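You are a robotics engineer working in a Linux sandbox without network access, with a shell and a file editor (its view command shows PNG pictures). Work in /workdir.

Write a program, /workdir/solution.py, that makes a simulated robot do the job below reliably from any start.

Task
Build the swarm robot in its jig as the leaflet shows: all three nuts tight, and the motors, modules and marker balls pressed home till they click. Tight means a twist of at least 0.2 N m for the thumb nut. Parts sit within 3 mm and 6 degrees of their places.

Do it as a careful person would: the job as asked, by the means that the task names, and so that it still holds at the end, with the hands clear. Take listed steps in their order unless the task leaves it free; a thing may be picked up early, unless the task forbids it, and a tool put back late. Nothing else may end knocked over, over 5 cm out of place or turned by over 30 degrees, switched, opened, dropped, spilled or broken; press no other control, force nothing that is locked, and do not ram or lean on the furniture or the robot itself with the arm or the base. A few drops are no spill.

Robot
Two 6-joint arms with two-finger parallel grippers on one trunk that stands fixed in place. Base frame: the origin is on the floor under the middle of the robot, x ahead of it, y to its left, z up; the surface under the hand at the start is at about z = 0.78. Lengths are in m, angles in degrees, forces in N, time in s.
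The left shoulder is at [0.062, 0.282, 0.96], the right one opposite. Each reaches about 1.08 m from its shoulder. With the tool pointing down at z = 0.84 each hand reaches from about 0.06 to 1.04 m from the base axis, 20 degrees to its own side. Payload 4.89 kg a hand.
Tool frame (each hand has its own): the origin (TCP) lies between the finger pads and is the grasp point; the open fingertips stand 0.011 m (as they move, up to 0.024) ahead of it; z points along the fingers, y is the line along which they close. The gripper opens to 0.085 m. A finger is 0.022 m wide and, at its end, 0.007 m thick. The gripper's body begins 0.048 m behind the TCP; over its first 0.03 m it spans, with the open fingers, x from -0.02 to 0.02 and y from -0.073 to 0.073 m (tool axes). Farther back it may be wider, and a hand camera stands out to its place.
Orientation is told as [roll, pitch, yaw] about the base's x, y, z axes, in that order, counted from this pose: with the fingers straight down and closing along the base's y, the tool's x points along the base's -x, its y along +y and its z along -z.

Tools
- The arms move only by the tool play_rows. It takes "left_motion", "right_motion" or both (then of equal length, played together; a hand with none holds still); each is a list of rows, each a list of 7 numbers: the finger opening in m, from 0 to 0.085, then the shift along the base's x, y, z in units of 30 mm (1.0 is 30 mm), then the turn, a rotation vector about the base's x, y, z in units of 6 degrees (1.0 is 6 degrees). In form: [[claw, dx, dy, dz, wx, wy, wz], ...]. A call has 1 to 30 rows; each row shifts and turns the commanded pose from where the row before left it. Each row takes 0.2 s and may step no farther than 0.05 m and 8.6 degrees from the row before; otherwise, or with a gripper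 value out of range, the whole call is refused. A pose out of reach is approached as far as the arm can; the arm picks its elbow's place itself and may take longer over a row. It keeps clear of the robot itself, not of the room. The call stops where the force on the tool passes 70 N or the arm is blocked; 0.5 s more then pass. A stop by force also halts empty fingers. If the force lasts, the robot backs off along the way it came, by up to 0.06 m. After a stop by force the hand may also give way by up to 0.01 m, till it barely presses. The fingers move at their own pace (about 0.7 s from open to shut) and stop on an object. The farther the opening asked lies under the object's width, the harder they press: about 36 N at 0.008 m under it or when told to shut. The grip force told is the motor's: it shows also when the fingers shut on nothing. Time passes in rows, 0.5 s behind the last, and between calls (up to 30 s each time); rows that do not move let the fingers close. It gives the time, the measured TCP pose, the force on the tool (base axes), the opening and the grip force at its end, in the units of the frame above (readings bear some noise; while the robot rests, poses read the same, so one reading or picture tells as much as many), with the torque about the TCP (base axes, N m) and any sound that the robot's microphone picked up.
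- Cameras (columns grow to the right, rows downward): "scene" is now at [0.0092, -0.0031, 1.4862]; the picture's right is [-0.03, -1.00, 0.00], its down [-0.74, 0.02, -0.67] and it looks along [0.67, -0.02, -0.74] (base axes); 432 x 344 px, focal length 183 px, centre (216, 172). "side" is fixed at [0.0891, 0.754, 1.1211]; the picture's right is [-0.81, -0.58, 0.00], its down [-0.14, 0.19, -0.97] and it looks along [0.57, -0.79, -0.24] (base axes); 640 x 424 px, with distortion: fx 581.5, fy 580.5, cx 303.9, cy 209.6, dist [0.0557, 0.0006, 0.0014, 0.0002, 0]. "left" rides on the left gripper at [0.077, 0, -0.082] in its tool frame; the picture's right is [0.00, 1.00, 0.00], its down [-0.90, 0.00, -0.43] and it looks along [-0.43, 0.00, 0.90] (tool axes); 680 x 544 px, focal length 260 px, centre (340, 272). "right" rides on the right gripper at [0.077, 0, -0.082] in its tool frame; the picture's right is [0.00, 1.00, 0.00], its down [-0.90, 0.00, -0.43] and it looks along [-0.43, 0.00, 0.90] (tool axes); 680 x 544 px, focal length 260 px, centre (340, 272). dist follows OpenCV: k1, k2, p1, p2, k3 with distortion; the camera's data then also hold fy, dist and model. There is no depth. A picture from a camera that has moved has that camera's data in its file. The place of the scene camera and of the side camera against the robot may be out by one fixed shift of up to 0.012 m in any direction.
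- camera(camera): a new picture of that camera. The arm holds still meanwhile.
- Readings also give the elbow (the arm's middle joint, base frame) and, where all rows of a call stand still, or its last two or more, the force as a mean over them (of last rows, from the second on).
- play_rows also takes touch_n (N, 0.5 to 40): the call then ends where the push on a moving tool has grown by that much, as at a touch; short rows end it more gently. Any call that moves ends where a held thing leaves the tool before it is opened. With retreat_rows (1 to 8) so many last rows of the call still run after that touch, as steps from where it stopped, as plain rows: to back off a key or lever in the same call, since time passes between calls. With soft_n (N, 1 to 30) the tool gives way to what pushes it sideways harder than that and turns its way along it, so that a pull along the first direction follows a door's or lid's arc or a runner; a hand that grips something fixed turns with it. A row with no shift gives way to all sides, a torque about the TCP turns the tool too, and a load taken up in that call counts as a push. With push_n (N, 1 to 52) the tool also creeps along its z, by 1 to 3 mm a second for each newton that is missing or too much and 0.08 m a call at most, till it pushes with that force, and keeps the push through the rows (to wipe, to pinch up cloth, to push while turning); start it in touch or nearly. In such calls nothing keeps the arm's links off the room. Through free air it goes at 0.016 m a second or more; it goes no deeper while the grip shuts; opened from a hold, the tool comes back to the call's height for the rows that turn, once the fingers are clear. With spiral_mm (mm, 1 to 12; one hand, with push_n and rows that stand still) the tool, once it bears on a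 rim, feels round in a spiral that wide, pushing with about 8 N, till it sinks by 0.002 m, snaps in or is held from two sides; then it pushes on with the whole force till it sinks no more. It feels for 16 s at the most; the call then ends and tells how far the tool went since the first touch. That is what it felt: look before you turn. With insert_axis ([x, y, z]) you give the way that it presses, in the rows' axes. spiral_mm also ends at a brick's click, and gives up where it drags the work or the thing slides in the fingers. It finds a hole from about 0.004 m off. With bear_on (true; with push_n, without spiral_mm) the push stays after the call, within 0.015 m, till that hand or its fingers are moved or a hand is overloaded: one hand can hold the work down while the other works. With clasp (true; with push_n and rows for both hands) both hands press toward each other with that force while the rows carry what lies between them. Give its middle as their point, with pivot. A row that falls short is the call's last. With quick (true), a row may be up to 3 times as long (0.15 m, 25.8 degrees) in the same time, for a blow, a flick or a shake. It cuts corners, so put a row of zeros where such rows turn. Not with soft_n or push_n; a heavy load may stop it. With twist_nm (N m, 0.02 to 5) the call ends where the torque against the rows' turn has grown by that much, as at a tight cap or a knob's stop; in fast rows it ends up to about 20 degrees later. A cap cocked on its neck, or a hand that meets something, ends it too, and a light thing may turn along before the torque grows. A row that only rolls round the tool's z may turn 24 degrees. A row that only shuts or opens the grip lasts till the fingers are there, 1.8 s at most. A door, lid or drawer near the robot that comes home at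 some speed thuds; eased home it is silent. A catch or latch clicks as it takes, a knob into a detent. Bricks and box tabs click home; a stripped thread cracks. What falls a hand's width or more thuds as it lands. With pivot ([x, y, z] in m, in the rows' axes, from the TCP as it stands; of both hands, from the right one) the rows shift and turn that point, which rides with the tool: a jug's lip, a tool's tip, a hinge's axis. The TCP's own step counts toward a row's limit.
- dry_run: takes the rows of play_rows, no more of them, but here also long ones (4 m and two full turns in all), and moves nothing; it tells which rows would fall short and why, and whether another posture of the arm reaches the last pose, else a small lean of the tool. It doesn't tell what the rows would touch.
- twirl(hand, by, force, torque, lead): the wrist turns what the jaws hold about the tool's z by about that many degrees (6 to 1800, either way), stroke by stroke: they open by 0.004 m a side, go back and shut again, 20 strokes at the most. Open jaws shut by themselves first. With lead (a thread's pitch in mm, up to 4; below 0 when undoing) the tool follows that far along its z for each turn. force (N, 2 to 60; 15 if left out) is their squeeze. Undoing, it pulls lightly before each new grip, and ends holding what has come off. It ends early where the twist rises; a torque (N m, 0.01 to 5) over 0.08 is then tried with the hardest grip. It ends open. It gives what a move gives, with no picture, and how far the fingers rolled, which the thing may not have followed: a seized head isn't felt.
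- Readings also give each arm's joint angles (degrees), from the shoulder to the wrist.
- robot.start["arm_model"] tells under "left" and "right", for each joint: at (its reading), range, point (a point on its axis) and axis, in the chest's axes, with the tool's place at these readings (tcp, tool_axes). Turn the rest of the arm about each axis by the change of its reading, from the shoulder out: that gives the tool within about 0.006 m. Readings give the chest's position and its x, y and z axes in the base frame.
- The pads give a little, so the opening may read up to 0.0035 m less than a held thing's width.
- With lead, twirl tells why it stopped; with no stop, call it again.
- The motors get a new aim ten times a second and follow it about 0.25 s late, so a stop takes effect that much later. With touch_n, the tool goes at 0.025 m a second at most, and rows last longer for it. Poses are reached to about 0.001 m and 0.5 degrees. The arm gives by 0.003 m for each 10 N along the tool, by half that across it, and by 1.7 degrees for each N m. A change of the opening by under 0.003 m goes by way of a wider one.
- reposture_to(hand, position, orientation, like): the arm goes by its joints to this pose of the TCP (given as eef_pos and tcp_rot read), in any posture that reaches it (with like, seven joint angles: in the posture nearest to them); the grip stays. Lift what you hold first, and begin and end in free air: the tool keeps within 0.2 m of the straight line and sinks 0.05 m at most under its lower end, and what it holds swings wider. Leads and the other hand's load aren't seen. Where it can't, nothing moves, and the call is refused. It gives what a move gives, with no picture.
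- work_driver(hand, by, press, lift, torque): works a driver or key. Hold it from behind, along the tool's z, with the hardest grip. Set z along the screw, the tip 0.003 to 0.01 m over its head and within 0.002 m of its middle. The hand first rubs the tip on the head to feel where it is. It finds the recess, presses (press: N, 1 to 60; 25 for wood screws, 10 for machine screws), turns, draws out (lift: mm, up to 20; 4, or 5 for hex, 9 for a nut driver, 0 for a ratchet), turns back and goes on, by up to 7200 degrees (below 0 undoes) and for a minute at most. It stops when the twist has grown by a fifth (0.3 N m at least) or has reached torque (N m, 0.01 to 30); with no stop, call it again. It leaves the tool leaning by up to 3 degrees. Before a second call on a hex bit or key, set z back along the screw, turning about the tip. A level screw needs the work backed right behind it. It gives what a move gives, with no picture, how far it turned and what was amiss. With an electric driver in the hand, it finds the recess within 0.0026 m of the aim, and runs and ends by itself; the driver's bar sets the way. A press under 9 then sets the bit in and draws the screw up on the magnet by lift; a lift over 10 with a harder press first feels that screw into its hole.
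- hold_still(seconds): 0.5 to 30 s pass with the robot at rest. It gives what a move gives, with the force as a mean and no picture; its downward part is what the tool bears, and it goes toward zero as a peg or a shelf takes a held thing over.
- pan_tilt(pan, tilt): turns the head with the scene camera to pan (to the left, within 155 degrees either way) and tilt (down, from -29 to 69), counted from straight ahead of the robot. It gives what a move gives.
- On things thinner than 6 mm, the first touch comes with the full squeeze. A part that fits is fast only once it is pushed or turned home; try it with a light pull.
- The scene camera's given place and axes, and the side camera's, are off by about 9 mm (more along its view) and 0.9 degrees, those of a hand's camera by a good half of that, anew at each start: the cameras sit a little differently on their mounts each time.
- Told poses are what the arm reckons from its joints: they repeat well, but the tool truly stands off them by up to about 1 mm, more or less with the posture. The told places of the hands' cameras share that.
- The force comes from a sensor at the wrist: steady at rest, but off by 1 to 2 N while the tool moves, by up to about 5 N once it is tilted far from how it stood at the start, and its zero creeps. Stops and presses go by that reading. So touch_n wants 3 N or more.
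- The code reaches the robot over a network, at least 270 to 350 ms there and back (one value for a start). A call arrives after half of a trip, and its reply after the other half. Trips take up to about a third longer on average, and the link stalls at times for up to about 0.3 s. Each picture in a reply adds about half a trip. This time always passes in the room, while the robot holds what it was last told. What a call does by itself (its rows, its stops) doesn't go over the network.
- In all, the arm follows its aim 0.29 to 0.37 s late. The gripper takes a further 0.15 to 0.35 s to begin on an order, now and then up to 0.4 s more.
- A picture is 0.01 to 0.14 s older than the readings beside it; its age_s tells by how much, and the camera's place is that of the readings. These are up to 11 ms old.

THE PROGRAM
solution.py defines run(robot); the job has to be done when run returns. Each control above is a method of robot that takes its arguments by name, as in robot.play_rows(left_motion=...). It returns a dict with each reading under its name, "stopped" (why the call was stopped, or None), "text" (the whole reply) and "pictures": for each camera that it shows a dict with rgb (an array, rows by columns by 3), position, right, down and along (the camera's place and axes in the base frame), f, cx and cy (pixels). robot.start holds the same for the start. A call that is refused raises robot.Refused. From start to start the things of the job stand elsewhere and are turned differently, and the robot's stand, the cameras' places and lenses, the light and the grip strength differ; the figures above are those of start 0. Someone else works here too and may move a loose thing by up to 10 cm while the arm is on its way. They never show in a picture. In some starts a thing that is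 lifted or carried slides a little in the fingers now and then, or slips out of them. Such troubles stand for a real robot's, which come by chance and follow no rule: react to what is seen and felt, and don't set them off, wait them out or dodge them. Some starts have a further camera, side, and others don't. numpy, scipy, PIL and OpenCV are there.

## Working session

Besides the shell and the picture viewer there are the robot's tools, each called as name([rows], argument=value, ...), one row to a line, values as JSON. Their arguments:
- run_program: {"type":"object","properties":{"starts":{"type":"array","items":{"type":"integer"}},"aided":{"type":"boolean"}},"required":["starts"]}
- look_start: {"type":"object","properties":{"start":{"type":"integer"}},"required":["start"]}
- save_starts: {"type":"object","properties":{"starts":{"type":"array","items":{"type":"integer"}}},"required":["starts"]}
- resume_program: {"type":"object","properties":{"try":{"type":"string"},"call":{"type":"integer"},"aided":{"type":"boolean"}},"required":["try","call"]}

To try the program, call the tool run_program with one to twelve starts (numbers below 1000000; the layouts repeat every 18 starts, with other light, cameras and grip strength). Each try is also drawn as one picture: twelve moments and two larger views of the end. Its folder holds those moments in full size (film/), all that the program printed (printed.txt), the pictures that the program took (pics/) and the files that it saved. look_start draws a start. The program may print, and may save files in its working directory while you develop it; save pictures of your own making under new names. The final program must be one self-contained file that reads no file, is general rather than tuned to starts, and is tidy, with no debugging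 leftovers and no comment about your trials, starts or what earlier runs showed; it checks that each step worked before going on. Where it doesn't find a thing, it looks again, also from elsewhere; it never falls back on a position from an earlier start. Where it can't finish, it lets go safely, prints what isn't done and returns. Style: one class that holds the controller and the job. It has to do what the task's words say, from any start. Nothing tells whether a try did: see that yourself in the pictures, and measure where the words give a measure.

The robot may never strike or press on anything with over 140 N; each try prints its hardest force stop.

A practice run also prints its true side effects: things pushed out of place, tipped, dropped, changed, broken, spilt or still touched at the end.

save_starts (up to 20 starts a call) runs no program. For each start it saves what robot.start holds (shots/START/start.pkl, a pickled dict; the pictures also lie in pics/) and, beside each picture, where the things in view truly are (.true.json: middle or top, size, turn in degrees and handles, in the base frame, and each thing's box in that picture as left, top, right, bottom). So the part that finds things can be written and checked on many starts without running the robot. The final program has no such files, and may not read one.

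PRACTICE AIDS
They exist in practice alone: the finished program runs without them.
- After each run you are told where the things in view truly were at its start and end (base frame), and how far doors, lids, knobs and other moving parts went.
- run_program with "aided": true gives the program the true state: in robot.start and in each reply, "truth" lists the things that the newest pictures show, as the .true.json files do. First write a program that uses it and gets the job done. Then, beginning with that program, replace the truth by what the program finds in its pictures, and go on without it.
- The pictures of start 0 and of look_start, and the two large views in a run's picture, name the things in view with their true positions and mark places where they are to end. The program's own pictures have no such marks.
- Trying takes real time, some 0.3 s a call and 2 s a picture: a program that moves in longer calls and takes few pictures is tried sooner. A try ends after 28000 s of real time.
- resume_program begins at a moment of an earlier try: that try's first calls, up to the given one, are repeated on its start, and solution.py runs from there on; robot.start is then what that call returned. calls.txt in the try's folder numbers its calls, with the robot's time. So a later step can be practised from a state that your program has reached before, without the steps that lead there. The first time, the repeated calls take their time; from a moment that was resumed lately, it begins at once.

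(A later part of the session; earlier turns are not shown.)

```bash
cd /workdir && cat dev/src/70_finding.py
```

```text
    # ------------------------------------------------------------ finding the kit

    def spot_board(self, pan, tilt_down):
        """Where the head camera, turned this way, sees a green patch as large as the board."""
        self.take_in(self.robot.pan_tilt(pan=pan, tilt=tilt_down))
        view = view_from(self.robot.camera(camera="scene")["pictures"]["scene"])
        view.gain = white_balance(view.rgb)
        area = plane_grid(shift(650, 0, self.table + BOARD_AT_REST[2, 3]), 350, 600, 5)
        green = cv2.GaussianBlur(sample(share_of("board", view.rgb * view.gain), project(view, area)), (0, 0), 9)
        self.note("green", green.max())  #DEV
        if green.max() < 0.15:
            raise RuntimeError("the circuit board is not in sight")
        return area[np.unravel_index(green.argmax(), green.shape)]

    def assume_kit(self, board):
        """Lays the kit out round the board, with the leaflet right behind the mat until it has been seen."""
        self.jig = moved_to(turn(z=heading(board[:3, 0])), board[:3, 3]) @ inv(BOARD_AT_REST)
        self.table, self.leaflet = self.jig[2, 3], self.jig @ shift(140, -50)
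        self.chassis.pose, self.board.pose = self.jig, self.jig @ BOARD_AT_REST
        self.map_terrain()

    def feel_board(self, hand):
        """The board's pose, with the height that a light touch on its heat sink shows."""
        tool = self.board.pose @ shift(*HEAT_SINK_TOP + UP * fingertip(0)) @ FINGERS_DOWN
        self.park(other(hand))
        self.travel(hand, shift(z=9) @ tool, 0)
        self.lower(hand, 16, 1.0)
        self.stay(hand, 3, push_n=4)
        excess = self.tool[hand][2, 3] - tool[2, 3]
        self.note("felt", hand, excess, self.tool[hand][2, 3])  #DEV
        self.lift(hand, 24)
        if abs(excess) > 5:
            raise RuntimeError("the board is not where it was seen")
        return shift(z=excess) @ self.board.pose

    def calibrate(self, hand, spot):
        """Works out how a hand's camera sits, from the gold rings of the board at the spot. Tells the board's pose."""
        overview = self.look_at(hand, spot, 240, (0, -0.15), 15)
        board, _ = find_rings(overview, shift(*spot), 85, range(0, 360, 3))
        self.assume_kit(board)
        sightings = []
        for roll, lean, slope in ((-100, 25, (0.2, -0.3)), (-50, 0, (-0.3, -0.35)), (0, 30, (0, -0.25)),
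                                  (50, 0, (0.3, -0.35)), (100, 25, (-0.2, -0.3))):
            view = self.look_at(hand, board[:3, 3], 170, slope, lean, roll)
            sightings.append((view, find_rings(view, board, 25, (-2, 0, 2))[1]))
        mount, board, misfit = solve_mount(sightings, board)
        self.note("mount", hand, [len(rings) for _, rings in sightings], np.r_[step_between(np.eye(4), mount)], misfit)  #DEV
        if sum(len(rings) for _, rings in sightings) < 10 or misfit > 0.3:
            raise RuntimeError("the board's gold rings are not seen clearly")
        self.assume_kit(board)
        mount, board, _ = solve_mount(sightings, self.feel_board(hand), height_known=True)
        self.camera[hand].mount = self.camera[hand].mount @ mount
        self.assume_kit(board)
        return board

    def find_kit(self):
        """Finds the board, and uses it to bring both arms and their cameras into one frame."""
        for hand in HANDS:
            self.park(hand)
        for pan, tilt_down in ((0, 48), (30, 42), (-30, 42), (0, 60)):
            try:
                spot = self.spot_board(pan, tilt_down)
                boards = {hand: self.calibrate(hand, spot) for hand in self.eyes}
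                boards.update({hand: self.feel_board(hand) for hand in HANDS if hand not in self.eyes})
                break
            except self.setbacks as setback:
                print(f"Looking again: {setback}.")
        else:
            raise RuntimeError("the kit was not found")
        for hand, board in boards.items():
            self.bias[hand] = self.board.pose[:3, 3] - board[:3, 3]
            self.aim[hand] = shift(*self.bias[hand]) @ self.aim[hand]
            self.tool[hand] = shift(*self.bias[hand]) @ self.tool[hand]
            self.note("bias", hand, self.bias[hand])  #DEV

    def eye_for(self, point):
        """The hand with a usable camera whose shoulder is nearest to the point."""
        return min(self.eyes, key=lambda hand: norm(self.arm[hand].base - point))

    def survey(self, height=180, roll=0):
        """Views that cover the mat and the table round it, every spot from several places."""
        views = []
        for side in (-1, 1):
            hand, xs = self.eye_for(place(self.jig, (0, side * 400, 0))), [-170, -70, 40, 150]
            for y in (60, 230, 400):
                views += [self.look_at(hand, place(self.jig, (x, side * y, 0)), height, (0, -0.2), 10, roll) for x in xs]
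                xs.reverse()
        return views

    def take_stock(self):
        """Finds the chassis, the mat, the leaflet and every loose part."""
        views, board = self.survey(), self.board.pose
        self.follow_assembly(views_of(views, self.jig[:3, 3]))
        self.board.pose = board
        self.jig = fitted(MAT, self.jig, views, (3, 2, 1), (2, 2, FIXED, FIXED, FIXED, 1), 8.0)
        self.leaflet = leaflet_pose(views, self.jig)
        self.find_missing(views, plane_grid(self.jig, *WORKSPACE, 3))

    def find_missing(self, views, area):
        """Notes the missing parts that the views show within a grid of points; doubtful ones get a closer look."""
        def note_found(kind, pose):
            self.note("stock", score, part=Record(kind=kind, pose=pose), start=True)  #DEV
            self.missing(kind)[0].pose = pose
            self.map_terrain()

        doubtful = []
        self.map_terrain()
        for kind in filter(self.missing, KINDS.values()):
            for score, pose in self.search(kind, views, area, len(self.missing(kind))):
                if score > SURE and self.missing(kind):
                    note_found(kind, pose)
                else:
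                    doubtful.append((score, kind, pose))
        for _, kind, pose in sorted(doubtful, key=FIRST, reverse=True):
            if self.missing(kind) and self.is_vacant(pose):
                score, pose = self.examine(kind, pose, self.close_views(pose[:3, 3], kind))
                self.note("doubtful", kind.name, _, score)  #DEV
                if score > LIKELY:
                    note_found(kind, pose)

    def recover(self, kind, spot=None):
        """Looks for missing parts of a kind: all round the spot where one was, then over the whole table."""
        if spot is not None and self.missing(kind):
            views = [self.look_at(self.eye_for(spot), spot + (x, y, 0), 190, (0, -0.2), 10, roll)
                     for roll in (0, 150) for x, y in ((-80, -80), (80, -80), (80, 80), (-80, 80))]
            self.find_missing(views, plane_grid(shift(*spot), 190, 190, 3))
        for height, roll in ((170, 140), (200, -50)):
            if self.missing(kind):
                self.find_missing(self.survey(height, roll), plane_grid(self.jig, *WORKSPACE, 3))

    def missing(self, kind):
        return [part for part in self.parts if part.kind is kind and part.pose is None]

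    # ------------------------------------------------------------ finding a part

    def screened(self, solids, pose, without=None):
        """The solids, followed by those of the parts nearby that may hide them."""
        reach = max(norm(block.points, axis=1).max() for block in solids) + 45
        lowest = min(place(pose, block.points)[:, 2].min() for block in solids)
        blocks = [place(part.pose, block.points) for part in self.known_parts() if part is not without
                  for block in part.kind.solids]
        return solids + [solid(None, place(inv(pose), points)) for points in blocks
                         if points[:, 2].max() > lowest + 2 and norm((points.mean(0) - pose[:3, 3])[:2]) < reach]

    def refit(self, plate, guess, views, freedom):
        """How sure it is that the chassis or the board lies within so far of the guess, and its exact pose."""
        solids = self.screened(plate.kind.solids, plate.pose, plate)
        pose = fitted(solids, guess, views, [leeway for leeway in (6, 4, 2.5, 1.5, 1, 0.6) if leeway < freedom],
                      (freedom, freedom, 1, FIXED, FIXED, freedom / 2), 3.0)
        self.note("refit", likeness(solids, pose, views, 3.0), np.r_[step_between(plate.pose, pose)][[0, 1, 2, 5]], part=changed(plate, pose=pose))  #DEV
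        return likeness(solids, pose, views, 3.0), pose

    def follow_assembly(self, views):
        """Brings the poses of all that has been put together up to date, and the mat's if that has been moved."""
        top = self.board if self.board.home else self.chassis
        score, pose = self.refit(top, top.pose, views, 7 if len(views) > 1 else 3)
        if score < SURE and len(views) > 1:
            plate = top.kind.solids[0]
            area = plane_grid(top.pose @ shift(*plate.points.mean(0)), 220, 220, 4)
            patch = cv2.blur(promise(plate.colour, views, area), (31, 39))
            spot = *area[np.unravel_index(patch.argmax(), patch.shape)][:2], top.pose[2, 3]
            score, pose = max((score, pose), *(self.refit(top, moved_to(turn(z=yaw) @ top.pose, spot), views, 10)
                                               for yaw in range(-20, 21, 10)), key=FIRST)
        if score < (LIKELY if len(views) > 1 else DOUBTFUL):
            raise RuntimeError("the jig is not where it was")
        motion = pose @ inv(top.pose)
        mat_moved = distance(motion @ self.chassis.pose, self.jig) > 4
        for part in self.known_parts():
            if part.home or mat_moved and (MAT[0].planes @ (*place(inv(self.jig), part.pose[:3, 3])[:2], 1, 1) < 0).all():
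                part.pose = motion @ part.pose
        if mat_moved:
            self.jig = moved_to(self.chassis.pose, (*self.chassis.pose[:2, 3], self.table))
        if top is self.board:
            self.chassis.pose[2, 3] = pose[2, 3] - BOARD_FITTED

    def settled(self, kind, pose, views):
        """How sure it is that a part rests at about this pose, and its exact pose."""
        pose = fitted(kind.solids, pose, views)
        rest = min(kind.rests, key=lambda rest: angle(rest[2, :3], pose[2, :3]))
        level = np.ptp(self.ground(place(pose, kind.cover), 1)) < 1
        if angle(rest[2, :3], pose[2, :3]) < (500 if level else 50) / kind.radius:
            pose = pose @ turn(*swing(rest[2, :3], pose[2, :3]))
            pose = fitted(kind.solids, pose, views, (1, 0.6), (3, 3, 3, FIXED, FIXED, 10))
        cover = place(pose, kind.cover)
        floating = (cover[:, 2] - self.ground(cover, 1)).min()
        sunk = (self.ground(cover, -3) - cover[:, 2]).max()
        return likeness(kind.solids, pose, views) - 0.03 * np.clip(max(floating, sunk) - 2, 0, 8), pose

    def identify(self, kind, views, spot, guesses=()):
        """How sure it is that a part of this kind rests near the spot, and its pose."""
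        views = views_of([view for view in views if self.in_sight(spot, view.pose[:3, 3])], spot)
        if len(views) < 2:
            return 0.0, shift(*spot)
        around = self.ground(plane_grid(shift(*spot), kind.radius, kind.radius, 2), round(kind.radius ** 2 / 500))
        low, high = np.percentile(around, (15, 80))
        floors = np.linspace(low, min(high, low + 22), min(round((high - low) / 4.5), 5) + 1)
        best, guesses = (0.0, shift(*spot)), [*guesses, *rough_poses(kind, views, spot, floors)]
        for _ in range(3):
            score, pose = max((self.settled(kind, guess, views) for guess in guesses), key=FIRST)
            improved, best = score > max(best[0] + 0.02, 0.8 * DOUBTFUL), max(best, (score, pose), key=FIRST)
            if not improved:
                break
            guesses = [pose @ turn(*axis * max(8, 45 - 1.4 * kind.radius)) for axis in np.r_[np.eye(3), -np.eye(3)]]
        return best

    def is_vacant(self, pose):
        return all(distance(pose, part.pose) > 11 for part in self.known_parts())

    def search(self, kind, views, area, wanted):
        """Scores and poses of the likeliest parts of a kind within a grid of points, apart from known ones."""
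        area[..., 2] = self.ground(area, -3) + 12
        hope = promise(kind.solids[0].colour, views, area)
        hope *= np.where(self.ground(area, 8) > self.table + MAT_TOP + 1, 0.15, 1.0)
        hope = cv2.GaussianBlur(hope, (0, 0), kind.radius / 4 / norm(area[0, 0, :2] - area[0, 1, :2]))
        hope *= (np.abs(place(inv(self.jig), area)[..., :2]) < WORKSPACE).all(2)
        found, size = [], max(kind.radius, 32)
        for _ in range(round(1200 / size)):
            spot = area[np.unravel_index(hope.argmax(), hope.shape)]
            if hope.max() < 0.003 or sum(score > SURE for score, _ in found) >= wanted:
                break
            score, pose = self.identify(kind, views, spot)
            hope *= np.interp(norm((area - spot)[..., :2], axis=2), (size / 2, size), (0, 1))
            if score > DOUBTFUL and self.is_vacant(pose):
                hope[norm((area - pose[:3, 3])[..., :2], axis=2) < kind.radius + 4] *= score < SURE
                rivals = [entry for entry in found if distance(entry[1], pose) < 14] + [(score, pose)]
                found = [entry for entry in found if distance(entry[1], pose) >= 14] + [max(rivals, key=FIRST)]
        return sorted(found, key=FIRST, reverse=True)[:wanted + 2]

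    def close_views(self, point, kind, roll=0.0, hand=None):
        """Views from three sides of a part at this point, past whatever stands round it."""
        self.map_terrain()
        hand = hand if hand in self.eyes else self.eye_for(point)
        choices = [[self.viewpoint(hand, point, max(150, 1.8 * kind.radius), slope, 10, roll + further)
                    for slope in ((-0.6, -0.3), (0.6, -0.3), (0, 0.25))] for further in (0, 70, -70, 130, -130)]
        best = max(choices, key=lambda poses: sum(-9 if pose is None else self.in_sight(point, place(pose, LENS))
                                                  for pose in poses))
        return [self.look_from(hand, pose) for pose in best]

    def examine(self, kind, pose, views):
        """How sure close views make it that a part rests at about this pose, and its exact pose."""
        best = self.settled(kind, pose, views)
        if best[0] < SURE + 0.05:
            best = max(best, self.identify(kind, views, pose[:3, 3], [pose]), key=FIRST)
        return best

    def locate(self, part, views):
        """Brings a loose part's pose up to date, and tells whether it is where it was; if not, it is looked for."""
        before, part.pose = part.pose, None
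        self.map_terrain()
        score, pose = self.examine(part.kind, before, views)
        self.note("locate", score, part=changed(part, pose=pose))  #DEV
        if score > LIKELY and self.is_vacant(pose):
            part.pose = pose
            return True
        spot = np.r_[before[:2, 3], self.table + PLATE_TOP]
        self.find_missing(views, plane_grid(shift(*spot), 150, 150, 3))
        self.recover(part.kind, spot)
        return False

    def check_neighbours(self, part, views):
        """Finds anew the other loose parts near this one that the views don't show where they were."""
        for neighbour in self.loose_parts():
            showing = views_of(views, neighbour.pose[:3, 3])
            if neighbour is not part and len(showing) > 1 and distance(neighbour.pose, part.pose) < 160:
                solids = self.screened(neighbour.kind.solids, neighbour.pose, neighbour)
                pose = fitted(solids, neighbour.pose, showing, (2, 1.2, 0.7), spacing=3.0)
                score = likeness(solids, pose, showing)
                self.note("neighbour", score, part=neighbour, quiet=score > 0.35)  #DEV
                if score < 0.75 * DOUBTFUL:
                    self.locate(neighbour, self.close_views(neighbour.pose[:3, 3], neighbour.kind))
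```

```bash
cd /workdir && cat dev/src/80_handling.py
```

```text
    # ------------------------------------------------------------ choosing a grip

    def awkwardness(self, hand, pose, width, spread):
        """The cost of having the fingers at this pose, open by `spread` more than the width; infinite if they can't be."""
        fingers, body = gripper_points(width + spread)
        fingers = place(pose, np.r_[fingers, gripper_points(width)[0]])
        if self.headroom(fingers, 1) < 1.5:
            return np.inf
        body = place(pose, body)
        if self.headroom(body, 4) < 3 or not (self.reaches(hand, pose) and self.reaches(hand, shift(z=55) @ pose, 5)):
            return np.inf
        stance = posture(self.arm[hand], pose)
        return (25 * (self.headroom(fingers, 3) < 1.5) + 4 * (self.headroom(fingers, 8) < 1.5)
                + 80 * (self.headroom(body, 8) < 4) + 6 * (self.headroom(body, 14) < 12)
                + (stance.roll / 80) ** 2 + 200 / stance.slack)

    def grips(self, part):
        """The ways to hold a part so that it can be brought upright.

        A square grip takes it to its seat, a slanting one stands it up, and one from the side only
        lays it down where a slanting one can follow.
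        """
        kind = by_its_wheel(part.kind) if part.rolled else part.kind
        poses = [part.pose @ turn(x=flip) for flip in kind.flips]
        for pose in [pose for pose in poses if tilt(pose) < min(map(tilt, poses)) + 20]:
            if kind.spins is ALL_ROUND:
                pose = moved_to(turn(z=heading(pose[:3, 2])) @ turn(y=tilt(pose)), pose[:3, 3])
            for (yaw, width), slant in itertools.product(kind.widths.items(), range(-135, 136, 15)):
                pinch = turn(z=yaw) @ turn(y=slant) @ shift(z=kind.standoff + fingertip(width)) @ FINGERS_DOWN
                side = np.sign(slant) * (abs(slant) > 60)
                rest = turn(y=-90 * side) @ turn(z=-yaw) @ kind.rests[0]
                leans = np.array([180 - tilt(pose @ pinch), 180 - tilt(rest @ pinch)])
                askew = abs((pose @ pinch)[2, 1])
                if leans.max() > 62 or askew > 0.35:
                    continue
                cost = 40 * (slant != 0) + 100 * abs(side) + leans @ leans / 300 + 30 * askew + max(width - 35, 0)
                sequel = (shift(*kind.holds[0]) @ turn(z=yaw) @ turn(y=60 * side) @ shift(z=fingertip(width) + 3)
                          @ FINGERS_DOWN @ turn(z=90 + 90 * side))
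                holds = [hold for hold in kind.holds if abs(np.subtract(hold, kind.holds[0]) @ pinch[:3, 1]) < 0.5]
                for (rank, hold), (toll, aside, depth) in itertools.product(enumerate(holds), PAD_PLACES):
                    yield Record(pose=pose, tool=shift(*hold) @ pinch @ shift(aside, 0, depth), width=width, rest=rest,
                                 square=slant == rank == 0 and (aside == 0 or kind.fastening != "thread"),
                                 sequel=sequel if side else None, cost=cost + toll + 25 * (rank > 0))

    def freeing_grips(self, part):
        """Grips across any two opposite points of a part, that only take it as it lies out of a tight place."""
        points = place(part.pose, part.kind.cover)
        for yaw in ALL_ROUND:
            across = points @ turn(z=yaw)[:3, 1]
            ends = np.array([points[side > side.max() - 1].mean(0) for side in (-across, across)])
            width, skew = round(np.ptp(across)), angle(ends[1] - ends[0], turn(z=yaw)[:3, 1])
            if skew > 28 or width > WIDE_OPEN - 10:
                continue
            for lean, (toll, aside, depth) in itertools.product(range(-45, 46, 15), PAD_PLACES):
                tool = (shift(*ends.mean(0)) @ turn(z=yaw) @ turn(y=lean) @ FINGERS_DOWN
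                        @ shift(aside, 0, depth - fingertip(width)))
                yield Record(pose=part.pose, tool=inv(part.pose) @ tool, width=width, rest=moved_to(part.pose, 0),
                             square=False, sequel=None, cost=300 + toll + 2 * skew + lean ** 2 / 300)

    def seat(self, step):
        return (self.board if step.base == "board" else self.chassis).pose @ step.pose

    def best_spin(self, hand, grip, step):
        """The cost of taking a part so held to its seat, and the spin that it is best given there."""
        return min((self.awkwardness(hand, self.seat(step) @ turn(z=spin) @ grip.tool, grip.width, 9), spin)
                   for spin in step.kind.spins)

    def free_spots(self, part, step):
        """Level places on the mat from which a hand can take the part on to its seat, with their costs."""
        spots = plane_grid(self.jig @ shift(z=MAT_TOP), 108, 372, 12).reshape(-1, 3)
        radius = round(norm(part.kind.cover[:, :2], axis=1).max())
        crowding = sum(self.ground(spots, radius + room) > self.ground(spots, -radius - room) for room in (4, 14, 30))
        costs = 10 * crowding + norm(spots - part.pose[:3, 3], axis=1) / 40 + norm(spots - self.jig[:3, 3], axis=1) / 40
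        over = shift(z=85) @ FINGERS_DOWN
        able = [hand for hand in HANDS if self.reaches(hand, shift(*self.seat(step)[:3, 3]) @ over)]
        chosen = []
        for index in np.argsort(costs):
            spot = spots[index]
            if (crowding[index] < 3 and len(chosen) < 14 and all(norm(spot - there) > 45 for _, there in chosen)
                    and any(self.reaches(hand, shift(*spot) @ over, 25) for hand in able)):
                chosen.append((costs[index], spot))
        return chosen

    def best_spot(self, hand, part, grip, spots):
        """The cost of putting a part so held down at one of the spots, and its pose there."""
        best = np.inf, None
        for (cost, spot), rest in itertools.product(spots, spun(grip.rest, 30)):
            pose = shift(*spot - UP * place(rest, part.kind.cover)[:, 2].min()) @ rest
            if cost < best[0]:
                cost += self.awkwardness(hand, pose @ grip.tool, grip.width, 16)
            if cost < best[0] and grip.sequel is not None:
                cost += self.awkwardness(hand, pose @ grip.sequel, grip.width, 16)
            best = min(best, (cost, pose), key=FIRST)
        return best

    def plan(self, part, step, failed):
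        """Chooses hand and grip, and whether the part goes to its seat or is first put down elsewhere.

        Grips like the failed ones are avoided.
        """
        self.map_terrain(without=part)
        spots = functools.cache(lambda: self.free_spots(part, step))
        choices = [(grip.cost + 30 * detour, grip, detour) for grip in (*self.grips(part), *self.freeing_grips(part))
                   for detour in (False, True) if detour or grip.square]
        best = Record(cost=np.inf)
        for (cost, grip, detour), hand in itertools.product(sorted(choices, key=FIRST), HANDS):
            if cost >= best.cost:
                break
            tool = grip.pose @ grip.tool
            taking, spread = min((self.awkwardness(hand, tool, grip.width, gap) + toll, gap)
                                 for toll, gap in ((0, min(16, WIDE_OPEN - grip.width)), (8, 8), (60, 4)))
            cost += taking + sum(15 for plan in failed if plan.hand == hand and distance(plan.tool, tool) < 30
                                 and norm(step_between(plan.tool, tool)[1]) < 25)
            if cost < best.cost:
                giving, goal = self.best_spot(hand, part, grip, spots()) if detour else self.best_spin(hand, grip, step)
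                if cost + giving < best.cost:
                    best = Record(cost=cost + giving, hand=hand, grip=grip, tool=tool, spread=spread,
                                  detour=detour, goal=goal)
        if best.cost == np.inf:
            raise RuntimeError("no hand can get at it")
        return best

    # ------------------------------------------------------------ handling a part

    def pick_up(self, part, plan, failed):
        """Grips the part as planned, after a last look to see that it is still there.

        That look counts for nothing where the camera is dazzled, or where it has wrongly missed the part before.
        """
        hand, grip, solids = plan.hand, plan.grip, part.kind.solids
        opening = grip.width + plan.spread
        self.map_terrain()
        self.park(other(hand))
        self.travel(hand, shift(z=26) @ plan.tool, opening)
        view = self.look(hand)
        pose = fitted(solids, grip.pose, [view], (2, 1.2, 0.8, 0.6), (2, 2, 0.1, FIXED, FIXED, 2))
        score = likeness(solids, pose, [view])
        self.note("last look", score, step_between(grip.pose, pose)[0], part=changed(part, pose=pose))  #DEV
        if score < 0.7 * DOUBTFUL or distance(pose, grip.pose) > 4 or hand not in self.eyes:
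            pose = grip.pose
            if hand in self.eyes and all(distance(earlier.grip.pose, pose) > 2 for earlier in failed):
                raise RuntimeError("it is no longer where it was")
        goal = pose @ grip.tool
        self.nudge(hand, shift(z=22) @ goal)
        self.lower(hand, self.tool[hand][2, 3] - goal[2, 3], 3.5)
        if self.tool[hand][2, 3] > goal[2, 3] + 2:
            raise RuntimeError("a finger met something on the way down")
        self.stay(hand, 3, opening=grip.width - 9)
        self.note("gripped", self.width[hand], step_between(goal, self.tool[hand])[0])  #DEV
        if not -4 < self.width[hand] - grip.width < 2.5:
            self.stay(hand, 3, opening=opening)
            raise RuntimeError("the fingers did not close on it")
        in_hand = inv(self.tool[hand]) @ pose
        in_hand[1, 3] = inv(grip.tool)[1, 3]
        self.load[hand] = Record(part=part, in_hand=in_hand, grip=grip)
        self.map_terrain(without=part)
        self.move(hand, [shift(z=12) @ self.aim[hand]], 4.0)

    def let_go(self, hand, spread=9):
        """Opens the fingers a little and lifts them straight off."""
        self.load[hand] = None
        self.stay(hand, 3, opening=self.width[hand] + spread + 1)
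        self.lift(hand, 24)
        self.map_terrain()

    def set_down(self, hand, pose):
        load = self.load[hand]
        self.travel(hand, shift(z=9) @ pose @ inv(load.in_hand))
        self.lower(hand, 14, 1.0)
        self.note("set down", step_between(pose, load.part.pose)[0])  #DEV
        self.let_go(hand, 15)

    def line_up(self, hand, step, spin):
        """Holds the part just over its seat, as that is seen from there."""
        def over_seat(gap):
            return shift(z=step.kind.entry + gap) @ self.seat(step) @ turn(z=spin) @ inv(self.load[hand].in_hand)

        self.travel(hand, over_seat(11))
        view = self.look(hand)
        self.note("in hand", 0, part=self.load[hand].part)  #DEV
        if hand in self.eyes and step.kind.solids is not BOARD:
            self.follow_assembly([view])
        self.nudge(hand, over_seat(5))
        self.note("lined up", np.r_[step_between(over_seat(5), self.tool[hand])])  #DEV

    def insert(self, hand, step, spin):
        """Lowers the held part into its seat, feels for the way in if it sticks, and fastens it."""
        part, kind = self.load[hand].part, step.kind
        clicks, thread = kind.fastening == "click", THREAD_LENGTH * (kind.fastening == "thread")
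        entered = max(SEATED, 0.4 * (kind.entry - thread))

        def height():
            self.note("height", part.pose[2, 3] - self.seat(step)[2, 3], self.heard)  #DEV
            return part.pose[2, 3] - self.seat(step)[2, 3] - thread

        self.heard = ""
        try:
            self.line_up(hand, step, spin)
            self.lower(hand, height() + 3, 2.0)
            if clicks and "snap" not in self.heard:
                self.stay(hand, 5, push_n=26)
            if height() > entered and "snap" not in self.heard:
                self.stay(hand, 5, push_n=30 if clicks else 10, spiral_mm=4)
                height()  #DEV
        finally:
            part.fast = clicks and "snap" in self.heard
        part.rolled = clicks and not part.fast and len(kind.flips) > 1 and height() < entered
        if part.rolled or height() > entered and not part.fast:
            self.lift(hand, kind.entry + 12)
            raise RuntimeError("it does not click this side up" if part.rolled else "it does not go in")
        if thread:
            self.tighten(hand, part)
        self.let_go(hand)

    def tighten(self, hand, nut):
        """Twirls a nut down its stud until the twist rises to the torque that it needs."""
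        self.load[hand], nut.fast, rolled = None, False, 0.0
        while not nut.fast and rolled < 1.6 * 360 * THREAD_LENGTH / THREAD_PITCH:
            reply = self.robot.twirl(hand=hand, by=1800, force=20, torque=NUT_TORQUE, lead=THREAD_PITCH)
            stopped = self.take_in(reply)
            self.aim[hand], self.opening[hand] = self.tool[hand], self.width[hand]
            nut.fast = "rose to the torque" in stopped
            if stopped and not nut.fast:
                raise RuntimeError(f"twirling was stopped ({stopped})")
            rolled += max(abs(float(reply["fingers rolled"])), 90)

    def finish_in_place(self, part, step):
        """Fastens a part that sits in its seat but has not clicked or is not tight. Tells which hand did it."""
        kind, nut = step.kind, step.kind.fastening == "thread"
        top = kind.holds[0][2] - 6 if nut else kind.solids[0].points[:, 2].max()
        grip = Record(tool=shift(z=top + fingertip(0)) @ FINGERS_DOWN, width=25 * nut)
        self.map_terrain(without=part)
        (cost, spin), hand = min((self.best_spin(hand, grip, step), hand) for hand in HANDS)
        if cost == np.inf:
            raise RuntimeError("no hand can get at it")
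        tool = moved_to(self.seat(step), part.pose[:3, 3]) @ turn(z=spin) @ grip.tool
        self.map_terrain()
        self.park(other(hand))
        self.travel(hand, shift(z=15) @ tool, 38 * nut)
        self.nudge(hand, shift(z=12) @ tool)
        self.heard = ""
        self.lower(hand, 12 if nut else 15, 2.0)
        if nut:
            self.tighten(hand, part)
        else:
            self.stay(hand, 6, push_n=38)
            part.fast = part.fast or "snap" in self.heard
            part.rolled = not part.fast and len(kind.flips) > 1
        self.note("finished", part.fast)  #DEV
        self.let_go(hand)
        return hand

    # ------------------------------------------------------------ the job

    def inspect(self, part, step, views):
        """How high the part stands in its seat, or None if the views don't show it there."""
        kind, seat = part.kind, self.seat(step)
        found = []
        for height in (0, min(kind.entry, 6)):
            guess = shift(z=height) @ seat
            pose = fitted(self.screened(kind.solids, guess, part), guess, views, (2, 1.4, 1, 0.6), (3, 3, 4, 1, 1, 3))
            found.append((likeness(self.screened(kind.solids, pose, part), pose, views), pose))
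        score, pose = max(found, key=FIRST)
        offset = pose[:3, 3] - seat[:3, 3]
        self.note("inspect", [entry[0] for entry in found], offset, tilt(pose), part=changed(part, pose=pose))  #DEV
        if score < DOUBTFUL or not part.fast and (norm(offset[:2]) > 2.8 or tilt(pose) > 4):
            return None
        part.pose = pose
        return offset[2]

    def check_seat(self, part, step, hand):
        """Inspects a seat from close by, a second time from other sides if need be. Tells the views as well."""
        for roll in (0, 90):
            views = self.close_views(self.seat(step)[:3, 3], step.kind, roll, hand)
            self.follow_assembly(views)
            height = self.inspect(part, step, views)
            if height is not None:
                break
        return height, views

    def view_assembly(self):
        views = self.close_views(place(self.chassis.pose, (0, 0, 50)), self.board.kind)
        self.follow_assembly(views)
        return views

    def steps_in_doubt(self):
        """The steps whose parts lie open to view on the finished robot, and yet are not seen in their seats."""
        views, steps = self.view_assembly(), []
        for part in self.parts:
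            if part.pose[2, 3] > self.board.pose[2, 3]:
                height = self.inspect(part, part.home, views)
                if height is None or height > SEATED:
                    steps.append(part.home)
                    part.home = None
        return steps

    def part_for(self, step):
        """The loose part of the right kind that lies nearest to the step's seat."""
        if not any(part.kind is step.kind for part in self.loose_parts()):
            self.recover(step.kind)
        choice = [part for part in self.loose_parts() if part.kind is step.kind]
        if not choice:
            raise RuntimeError(f"no {step.kind.name} was found")
        return min(choice, key=lambda part: distance(part.pose, self.seat(step)))

    def carry_out(self, step):
        """Does one step of the leaflet, and tries again until the cameras show the part home."""
        part, hand, failed, shaken = self.part_for(step), None, [], False
        self.note("STEP", step.kind.name, step=step)  #DEV
        for _ in range(ATTEMPTS):
            part, plan = self.part_for(step) if part.pose is None else part, None
            try:
                if shaken:
                    self.view_assembly()
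                    shaken = False
                if norm((part.pose - self.seat(step))[:2, 3]) > 25:
                    views = self.close_views(part.pose[:3, 3], step.kind, (0, 30, -30)[len(failed) % 3])
                else:
                    height, views = self.check_seat(part, step, hand)
                    in_seat = height is not None and not part.rolled
                    if in_seat and step.kind.fastening and (height > SEATED or not part.fast):
                        hand = self.finish_in_place(part, step)
                        continue
                    if in_seat and height <= SEATED:
                        part.home = step
                        return
                if not self.locate(part, views):
                    continue
                self.check_neighbours(part, views)
                plan = self.plan(part, step, failed)
                self.note("plan", plan=plan)  #DEV
                hand = plan.hand
                self.pick_up(part, plan, failed)
                part.fast = part.rolled = False
                if plan.detour:
                    self.set_down(hand, plan.goal)
                else:
                    self.insert(hand, step, plan.goal)
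            except self.setbacks as setback:
                print(f"Trying the {step.kind.name} again: {setback}.")
                self.note("SETBACK", setback)  #DEV
                failed += [plan] if plan and not part.rolled else []
                shaken = True
                self.empty_hands(step)
        raise RuntimeError(f"the {step.kind.name} could not be fitted")

    def empty_hands(self, step):
        """Puts whatever a hand still holds down on the mat or, failing that, on what is under it."""
        for hand, load in self.load.items():
            if load:
                grip = changed(load.grip, tool=inv(load.in_hand))
                _, pose = self.best_spot(hand, load.part, grip, self.free_spots(load.part, step))
                with contextlib.suppress(*self.setbacks):
                    self.set_down(hand, load.grip.pose if pose is None else pose)
            if self.load[hand]:
                with contextlib.suppress(*self.setbacks):
                    self.lower(hand, self.tool[hand][2, 3] - self.table, 3.0)
                    self.let_go(hand)

    def build(self):
        """Does the leaflet's steps in order, checks the result, takes the hands clear, and prints what isn't done."""
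        to_do, checked = list(STEPS), False
        try:
            self.find_kit()
            self.take_stock()
            while to_do:
                self.carry_out(to_do[0])
                del to_do[0]
                if not to_do and not checked:
                    to_do, checked = self.steps_in_doubt(), True
        except self.setbacks as trouble:
            undone = ", ".join(step.kind.name for step in to_do) or "the final check"
            print(f"Stopping: {trouble}. Not done: {undone}.")
        else:
            print("The swarm robot is built.")
        self.map_terrain()
        for hand in HANDS:
            with contextlib.suppress(*self.setbacks):
                self.park(hand)


def run(robot):
    SwarmRobotBuilder(robot).build()
```

```bash
cd /workdir && cat dev/logw.py dev/dropper.py dev/build.sh dev/lg.sh dev/ed.py dev/data.py
```

```text
# ---- development wrapper: logs calls, notes and errors against the truth (if any)
import pickle, json, glob, os, re, time, traceback, resource
TN={'chassis':('robot chassis',(0,0,43)),'red motor':('gear motor',(0.6,0,0)),'blue motor':('gear motor',(0.6,0,0)),'battery':('battery pack',(0,0,0)),'radio module':('radio module',(0,0,-3)),'sensor module':('sensor module',(0,0,-3)),'thumb nut':('thumb nut',(0,0,-1.5)),'marker ball':('marker ball',(0,0,-3.5)),'spacer':('spacer',(0,0,0)),'circuit board':('circuit board',(0,0,18.5))}
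LIMIT=dict(real=4000,step=900,setbacks=16); T0=time.time(); CLOCK=[T0,0]
class Cap(Exception): pass
class Spy:
    def __init__(s,r): s.r=r; s.start=r.start; s.Refused=r.Refused; s.n=0; s.truth=None; s.t=0; s.f=open('moves.txt','w',buffering=1)
    def __getattr__(s,k):
        def call(**a):
            if time.time()-T0>LIMIT['real'] or time.time()-CLOCK[0]>LIMIT['step'] or CLOCK[1]>LIMIT['setbacks']: raise Cap('dev limit')
            s.n+=1; r=getattr(s.r,k)(**a); s.t=r.get('t',s.t)
            if k=='camera': s.truth=r.get('truth'); return r
            h=a.get('hand') or ('left' if 'left_motion' in a else 'right')
            ex={q:v for q,v in r.items() if v is not None and q not in ('t','text','truth','pictures') and not q.startswith(('left_','right_','chest','head')) and 'allow a turn' not in q}
            print(s.n,s.t,k,{q:(len(v) if q.endswith('motion') else v) for q,v in a.items()},r[h+'_eef_pos'],r[h+'_tcp_rot'],'F',r[h+'_force'],'Tz',r[h+'_torque'][2],'g',r[h+'_grip_width'],r[h+'_finger_force'],ex or '',file=s.f)
            return r
        return call
def fmt(w):
    if isinstance(w,(float,np.floating)): return '%.2f'%w
    if isinstance(w,np.ndarray): return '('+' '.join('%.1f'%x for x in w)+')'
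    if isinstance(w,list): return '['+' '.join(map(fmt,w))+']'
    return str(w)
class Logged(SwarmRobotBuilder):
    log=None
    def note(s,*words,view=None,hand=None,part=None,start=False,quiet=False,plan=None,step=None,held=None):
        R=s.robot; s.log=s.log or open('log.txt','w',buffering=1); words=list(words)
        if view is not None:
            L=s.load[hand]; d={k:v for k,v in vars(view).items() if k not in('rgb','clear')}
            d.update(png=cv2.imencode('.png',view.rgb,[cv2.IMWRITE_PNG_COMPRESSION,1])[1],hand=hand,tool=s.tool[hand],width=s.width[hand],truth=R.truth,load=L and (L.part.kind.name,L.in_hand),parts=[(p.kind.name,p.pose,bool(p.home)) for p in s.parts],jig=s.jig,leaflet=s.leaflet,table=s.table)
            pickle.dump(d,open('w_%04d.pkl'%R.n,'wb')); return
        if quiet: return
        CLOCK[1]+=words[0]=='SETBACK'
        if step is not None:
            CLOCK[0]=time.time()
            pickle.dump(dict(camera={h:vars(c) for h,c in s.camera.items()},eyes=s.eyes,parts=[(p.kind.name,p.pose,bool(p.home)) for p in s.parts],jig=s.jig,leaflet=s.leaflet,table=s.table,step=[q is step for q in ALLSTEPS].index(True)),open('state_%04d.pkl'%R.n,'wb'))
            words+=['t=%d cpu=%d'%(R.t,time.process_time())]
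        if plan is not None: words+=[plan.hand,'cost',plan.cost,plan.grip.cost,'lean',round(180-tilt(plan.tool)),'roll',round(posture(s.arm[plan.hand],plan.tool).roll),'spread',plan.spread,'DETOUR '+fmt(place(inv(s.jig),plan.goal[:3,3])) if plan.detour else plan.goal]
        if part is not None:
            n,o=TN[part.kind.name]; c=place(part.pose,o); T=R.truth or []
            if start and R.n<120:
                lay=int(re.search(r'start(\d+)',os.getcwd()).group(1))%18; T=[t for f in glob.glob(f'/workdir/shots/{lay}/pics/*.true.json') for t in json.load(open(f))['things']]
            T=[t for t in T if t['name']==n]
            if words[0] in('stock','locate','neighbour'): words+=[part.kind.name,'at',place(inv(s.jig),part.pose[:3,3])]
            if T:
                t=min(T,key=lambda t:norm(np.array(t['centre'])*1000-c)); words+=['err',c-np.array(t['centre'])*1000,'tilt %d/%d'%(round(tilt(part.pose)),t['tilt'])]
            else: words+=['tilt %d'%round(tilt(part.pose))]
        print(R.n,*map(fmt,words),file=s.log)
ALLSTEPS=list(STEPS)
def run(robot):
    t0=time.time(); b=Logged(Spy(robot))
    try: b.build()
    except Cap: print('dev limit'); b.note('CAP')
    except Exception: traceback.print_exc(); b.note('CRASH',traceback.format_exc())
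    b.note('END t=%d real=%d cpu=%d mem=%d'%(b.robot.t,time.time()-t0,time.process_time(),resource.getrusage(0).ru_maxrss/1000))

# ---- development: lets parts fall on purpose, to practise recovery
SEED=0; CHANCE={"circuit board":0.4,"battery":0.35}
_rng=np.random.default_rng(int(re.search(r'start(\d+)',os.getcwd()).group(1))+SEED); _drops=[]
def _follow(s,hand,poses,step=BRISK,opening=None,**o):
    L=s.load[hand]
    if L and not o and len(poses)>7 and L.part.kind.name not in _drops and len(_drops)<5 and _rng.random()<CHANCE.get(L.part.kind.name,0.25):
        k=int(_rng.integers(1,len(poses)-5)); _drops.append(L.part.kind.name); shut=s.opening[hand]; rows=[]; a=s.aim[hand]
        for i,p in enumerate(poses[:k+2]):
            m,w=step_between(a,p); n=int(np.ceil(max(norm(m)/step,norm(w)/8.5,1))); a=p
            rows+=[[(min(85,shut+18) if i>=k-1 else shut)/1000,*map(float,m/n/30),*map(float,w/n/6)]]*n
        while len(rows)>30: s.robot.play_rows(**{hand+'_motion':rows[:20]}); rows=rows[20:]
        s.take_in(s.robot.play_rows(**{hand+'_motion':rows})); s.aim[hand]=a
        s.note('DROP',L.part.kind.name,place(inv(s.jig),(s.tool[hand]@L.in_hand)[:3,3]))
        return SwarmRobotBuilder.follow(s,hand,[a]*4)
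    return SwarmRobotBuilder.follow(s,hand,poses,step,opening,**o)
Logged.follow=_follow
#!/bin/bash
cd /workdir; cat dev/src/*.py > dev/sol.py; cat dev/sol.py "$@" > solution.py; python3 -m py_compile solution.py; rm -rf __pycache__
#!/bin/bash
# lg.sh run from to [m]
if [ -n "$4" ]; then awk -v a=$2 -v b=$3 '$1>=a && $1<=b' /workdir/runs/$1/moves.txt | sed "s/play_rows //; s/_motion//; s/'//g; s/the force on the tool changed.*/touch/; s/; the commanded pose.*//" | cut -c1-${5:-230}; else awk -v a=$2 -v b=$3 '$1>=a && $1<=b' /workdir/runs/$1/log.txt | grep -v "lined up" | uniq | cut -c1-125; fi
import re
def sub(f,a,b,n=1):
    f='/workdir/dev/src/'+f if not f.startswith('/') else f; s=open(f).read(); assert a in s,('NOT FOUND',a[:70]); assert n==0 or s.count(a)==n,('MANY',a[:70]); open(f,'w').write(s.replace(a,b))
def redef(f,text):
    """replace a whole function or method by name"""
    f='/workdir/dev/src/'+f; s=open(f).read(); text=text.strip('\n')+'\n'; ind,name=re.match(r'( *)def (\w+)',text).groups()
    m=re.search(r'^%sdef %s\(.*?\n(?=\n*(?:\Z|^ {0,%d}\S))'%(ind,name,len(ind)),s,re.S|re.M); assert m,name
    open(f,'w').write(s[:m.start()]+text+s[m.end():])
import sys,glob,pickle,json,os,re,time
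sys.path.insert(0,'/workdir/dev')
from sol import *
from mont import mont
np.set_printoptions(suppress=True,precision=2,linewidth=200)
def rundir(s): return sorted(d for d in glob.glob(f'/workdir/runs/*_start{s}') if os.path.exists(d+'/mount.pkl') and glob.glob(d+'/v_*close*'))[-1]
def views(s,tag):
    d=rundir(s); M=pickle.load(open(d+'/mount.pkl','rb')); out=[]
    for f in sorted(glob.glob(f'{d}/v_*_{tag}*.pkl')):
        p=pickle.load(open(f,'rb')); v=view_from(p['pic']); v.raw=v.pose.copy()
        if p['hand'] in M: v.pose=v.pose@M[p['hand']]; v.tool=p['tool'][p['hand']]; v.width=p['width'][p['hand']]; mask_gripper(v,v.tool,v.width); v.gain=gain(d,p['hand'])
        v.hand=p['hand']; v.truth=p['truth']; v.file=os.path.basename(f)[2:-4]; out.append(v)
    return out
def truth(s):
    T={}
    for f in glob.glob(f'/workdir/shots/{s%18}/pics/*.true.json'):
        for t in json.load(open(f))['things']: T[(t['name'],tuple(t['centre']))]=t
    return [T[k] for k in sorted(T)]
def jig(s):
    c=np.array([t for t in truth(s) if t['name']=='robot chassis'][0]['centre'])*1000
    return shift(c[0],c[1],780)

@functools.cache
def gain(d,h): return white_balance(cv2.imread(f'{d}/pics/000_{h}.png')[...,::-1])
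def tile(v,c,r,size,things=(),txt=None,sp=None):
    z=unit(c-v.pose[:3,3]); x=unit(np.cross(z,UP+[0.01,0,0])); F=shift(*c); F[:3,0]=np.cross(z,x); F[:3,1]=x
    im=sample(v.rgb,project(v,plane_grid(F,r,r,2*r/(size-1))),cv2.INTER_CUBIC); im=np.ascontiguousarray((255*(im/255)**0.75).astype(np.uint8))
    d=norm(c-v.pose[:3,3])
    for S,pose in things:
        l=outline(S,pose,v,sp or r*10/size); q=l.points-v.pose[:3,3]; q=q/(q@z)[:,None]*d
        for u in (q@F[:3,[1,0]]/r+1)*(size-1)/2: cv2.circle(im,tuple((u*16).astype(int)),8,(0,255,255),-1,cv2.LINE_AA,4)
    if txt: cv2.putText(im,txt,(2,11),0,0.38,(255,255,0),1,cv2.LINE_AA)
    return im
def seeing(V,c,n=4,m=20):
    ok=[v for v in V if sample(v.clear,project(v,c+m*np.r_[np.eye(3),-np.eye(3)]),cv2.INTER_NEAREST).all()]
    return sorted(ok,key=lambda v:norm(v.pose[:3,3]-c))[:n]
from fake import Fake
TN={'red motor':('gear motor',(0.6,0,0)),'blue motor':('gear motor',(0.6,0,0)),'battery':('battery pack',(0,0,0)),'radio module':('radio module',(0,0,-3)),'sensor module':('sensor module',(0,0,-3)),'thumb nut':('thumb nut',(0,0,-1.5)),'marker ball':('marker ball',(0,0,-3.5)),'spacer':('spacer',(0,0,0)),'chassis':('robot chassis',(0,0,43)),'circuit board':('circuit board',(0,0,18.5))}
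def err(name,pose,T):
    n,o=TN[name]; c=place(pose,o); t=min([t for t in T if t['name']==n],key=lambda t:norm(np.array(t['centre'])*1000-c))
    tl=tilt(pose)
    if name=='spacer': tl=min(tl,180-tl)
    if 'motor' in name: tl=90-angle(pose[:3,0],UP)
    return c-np.array(t['centre'])*1000,tl,t['tilt']
def builder(s):
    b=SwarmRobotBuilder(Fake(s%18)); b.assume_kit(jig(s)@BOARD_AT_REST); return b
ALL=(18,20,21,22,23,25,26,27,29,30,32,33)

def wview(f):
    d=pickle.load(open(f,'rb')); v=Record(**d); v.rgb=cv2.imdecode(v.png,1); del v.png; v.clear=np.ones(v.rgb.shape[:2],np.uint8); mask_gripper(v,v.tool,v.width); v.n=int(f[-8:-4]); return v
def wviews(run,a,b):
    return [wview(f) for f in sorted(glob.glob(f'/workdir/runs/{run}/w_*.pkl')) if a<=int(f[-8:-4])<=b]
def wbuilder(run,v):
    b=SwarmRobotBuilder(Fake(int(run.split('start')[1].split('_')[0])%18)); b.assume_kit(v.jig@BOARD_AT_REST); b.jig,b.leaflet,b.table=v.jig,v.leaflet,v.table
    free=list(b.parts)
    for n,pose,home in v.parts:
        p=free.pop([q.kind.name for q in free].index(n)); p.pose,p.home=pose,home
    b.map_terrain(); return b
def tr(v,name): return [np.array(t['centre'])*1000 for t in v.truth if t['name']==name]
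```

```bash
cd /workdir
cat runs/019_start1/printed.txt | head; dev/lg.sh 019_start1 0 40; dev/lg.sh 019_start1 0 26 m 400; grep -h "felt\|bias" runs/019_*/log.txt
```

```text
Looking again: the left arm was stopped (out of reach).
Looking again: the left arm was stopped (out of reach).
Looking again: the left arm was stopped (out of reach).
Looking again: the left arm was stopped (out of reach).
Stopping: the kit was not found. Not done: red motor, blue motor, battery, spacer, spacer, spacer, circuit board, thumb nut, thumb nut, thumb nut, radio module, sensor module, marker ball, marker ball, marker ball.
4 green 0.57
16 mount left [3 3 3 3 3] (-0.2 -3.8 0.4 -0.1 -0.1 -0.2) 0.05
19 green 0.56
31 mount left [3 3 3 3 3] (-0.1 -3.7 0.0 -0.2 -0.1 -0.1) 0.04
34 green 0.59
1 2.1 {left: 6} [0.4003, 0.4207, 1.0503] [0.0, -0.1, 0.0] F [0.0, 0.4, -0.2] Tz 0.02 g 0.0853 0.1 
2 4.9 {right: 9} [0.3996, -0.4197, 1.0502] [0.0, -0.1, -0.3] F [0.4, 0.2, -0.7] Tz 0.01 g 0.0853 0.0 
3 6.2 pan_tilt {pan: 0, tilt: 48} [0.3997, -0.4197, 1.0501] [0.0, -0.1, 0.2] F [0.4, 0.1, -0.3] Tz -0.01 g 0.0853 0.0 
5 11.9 {left: 21} [0.6717, -0.2119, 0.9816] [0.0, -14.9, -37.3] F [0.2, 0.9, -0.6] Tz 0.0 g 0.0853 0.2 
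7 16.4 {left: 14} [0.636, -0.231, 0.8913] [24.5, 4.3, -136.1] F [0.9, 1.1, 0.5] Tz -0.06 g 0.0853 0.0 
9 19.6 {left: 8} [0.744, -0.2783, 0.9219] [22.1, -17.3, -90.6] F [1.0, 1.6, 0.2] Tz -0.11 g 0.0853 0.1 
11 22.7 {left: 8} [0.6998, -0.2307, 0.9391] [0.3, -30.0, -37.4] F [0.9, 1.4, 0.0] Tz -0.1 g 0.0853 0.0 
13 25.9 {left: 8} [0.7581, -0.2604, 0.9215] [-22.3, -17.4, 16.4] F [0.9, 1.7, 0.1] Tz -0.11 g 0.0853 0.0 
15 29.0 {left: 8} [0.6823, -0.1701, 0.8916] [-24.9, 4.2, 62.1] F [0.4, 0.7, 0.2] Tz -0.03 g 0.0853 0.0 
17 32.1 {left: 13} [0.7269, -0.2377, 0.8626] [-4.0, -3.2, 12.4] F [0.2, 0.4, -0.2] Tz 0.02 g 0.0 20.7 {left hand out of reach, approached as far as the arm can: row 7 (row 7: joint 3 at its end (1 is at the shoulder); short by 0.003 m and 2.0 degrees)}
18 33.8 pan_tilt {pan: 30, tilt: 42} [0.3997, -0.4198, 1.0501] [0.0, -0.1, 0.2] F [0.1, -0.3, -0.4] Tz 0.01 g 0.0853 0.1 
20 36.9 {left: 8} [0.6763, -0.2127, 0.9837] [0.0, -15.1, -37.0] F [0.6, 0.6, 0.0] Tz -0.02 g 0.0853 0.1 
22 41.3 {left: 14} [0.6355, -0.2304, 0.8936] [24.6, 4.0, -136.1] F [0.9, 1.6, 0.2] Tz -0.09 g 0.0853 0.0 
24 44.5 {left: 8} [0.7431, -0.2779, 0.924] [22.2, -17.6, -90.7] F [0.3, 1.4, 0.2] Tz -0.05 g 0.0853 0.2 
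26 47.6 {left: 8} [0.6996, -0.2305, 0.9411] [-0.1, -29.9, -37.0] F [0.5, 1.4, -0.3] Tz -0.08 g 0.0853 0.0 
19 felt left 1.39 844.70
37 felt right -0.23 844.60
39 bias left (0.1 0.4 -0.1)
39 bias right (0.0 0.0 0.0)
19 felt left 0.11 844.50
36 felt right -0.44 845.10
37 bias left (1.3 -0.1 0.6)
37 bias right (0.0 0.0 0.0)
19 felt left -0.20 844.30
37 felt right -0.62 844.90
38 bias left (-0.0 -0.5 0.6)
38 bias right (0.0 0.0 0.0)
19 felt left -0.22 845.40
37 felt right -0.59 845.00
38 bias left (-0.5 0.0 -0.4)
38 bias right (0.0 0.0 0.0)
19 felt left 1.10 845.20
37 felt right -0.25 844.90
39 bias left (-0.1 0.4 -0.3)
39 bias right (0.0 0.0 0.0)
19 felt left -0.26 845.10
37 felt right -1.30 845.50
39 bias left (0.4 -0.4 0.4)
39 bias right (0.0 0.0 0.0)
19 felt left -0.02 844.40
36 felt right 0.07 845.50
38 bias left (-0.3 -0.5 1.1)
38 bias right (0.0 0.0 0.0)
19 felt left -0.38 845.10
37 felt right -0.80 845.40
39 bias left (0.6 0.3 0.3)
39 bias right (0.0 0.0 0.0)
19 felt left -0.74 844.90
37 felt right -0.63 845.40
38 bias left (-0.1 -0.2 0.5)
38 bias right (0.0 0.0 0.0)
```

```bash
cd /workdir && grep -n "SETBACK\|STEP\|DROP" runs/019_start46/log.txt | head -30
```

```text
23:88 STEP red motor t=147 cpu=30
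36:114 STEP blue motor t=219 cpu=31
41:129 DROP blue motor (0.6 -209.1 78.3)
42:130 SETBACK it slipped out of the fingers
56:181 SETBACK it does not click this side up
76:237 STEP battery t=462 cpu=42
89:263 STEP spacer t=511 cpu=44
102:289 STEP spacer t=561 cpu=48
107:303 DROP spacer (-38.6 77.1 89.6)
108:304 SETBACK it slipped out of the fingers
124:342 STEP spacer t=661 cpu=59
137:368 STEP circuit board t=715 cpu=64
149:395 STEP thumb nut t=765 cpu=65
163:427 STEP thumb nut t=986 cpu=67
176:456 STEP thumb nut t=1196 cpu=69
189:484 STEP radio module t=1407 cpu=71
202:512 STEP sensor module t=1456 cpu=73
215:541 STEP marker ball t=1511 cpu=74
228:567 STEP marker ball t=1557 cpu=76
229:572 SETBACK the right arm was stopped (out of reach)
231:585 SETBACK the right arm was stopped (out of reach)
233:598 SETBACK the right arm was stopped (out of reach)
235:611 SETBACK the right arm was stopped (out of reach)
238:624 SETBACK the right arm was stopped (out of reach)
240:637 SETBACK the right arm was stopped (out of reach)
242:650 SETBACK the right arm was stopped (out of reach)
245:663 SETBACK the right arm was stopped (out of reach)
247:676 SETBACK the right arm was stopped (out of reach)
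249:689 SETBACK the right arm was stopped (out of reach)
251:702 SETBACK the right arm was stopped (out of reach)
```

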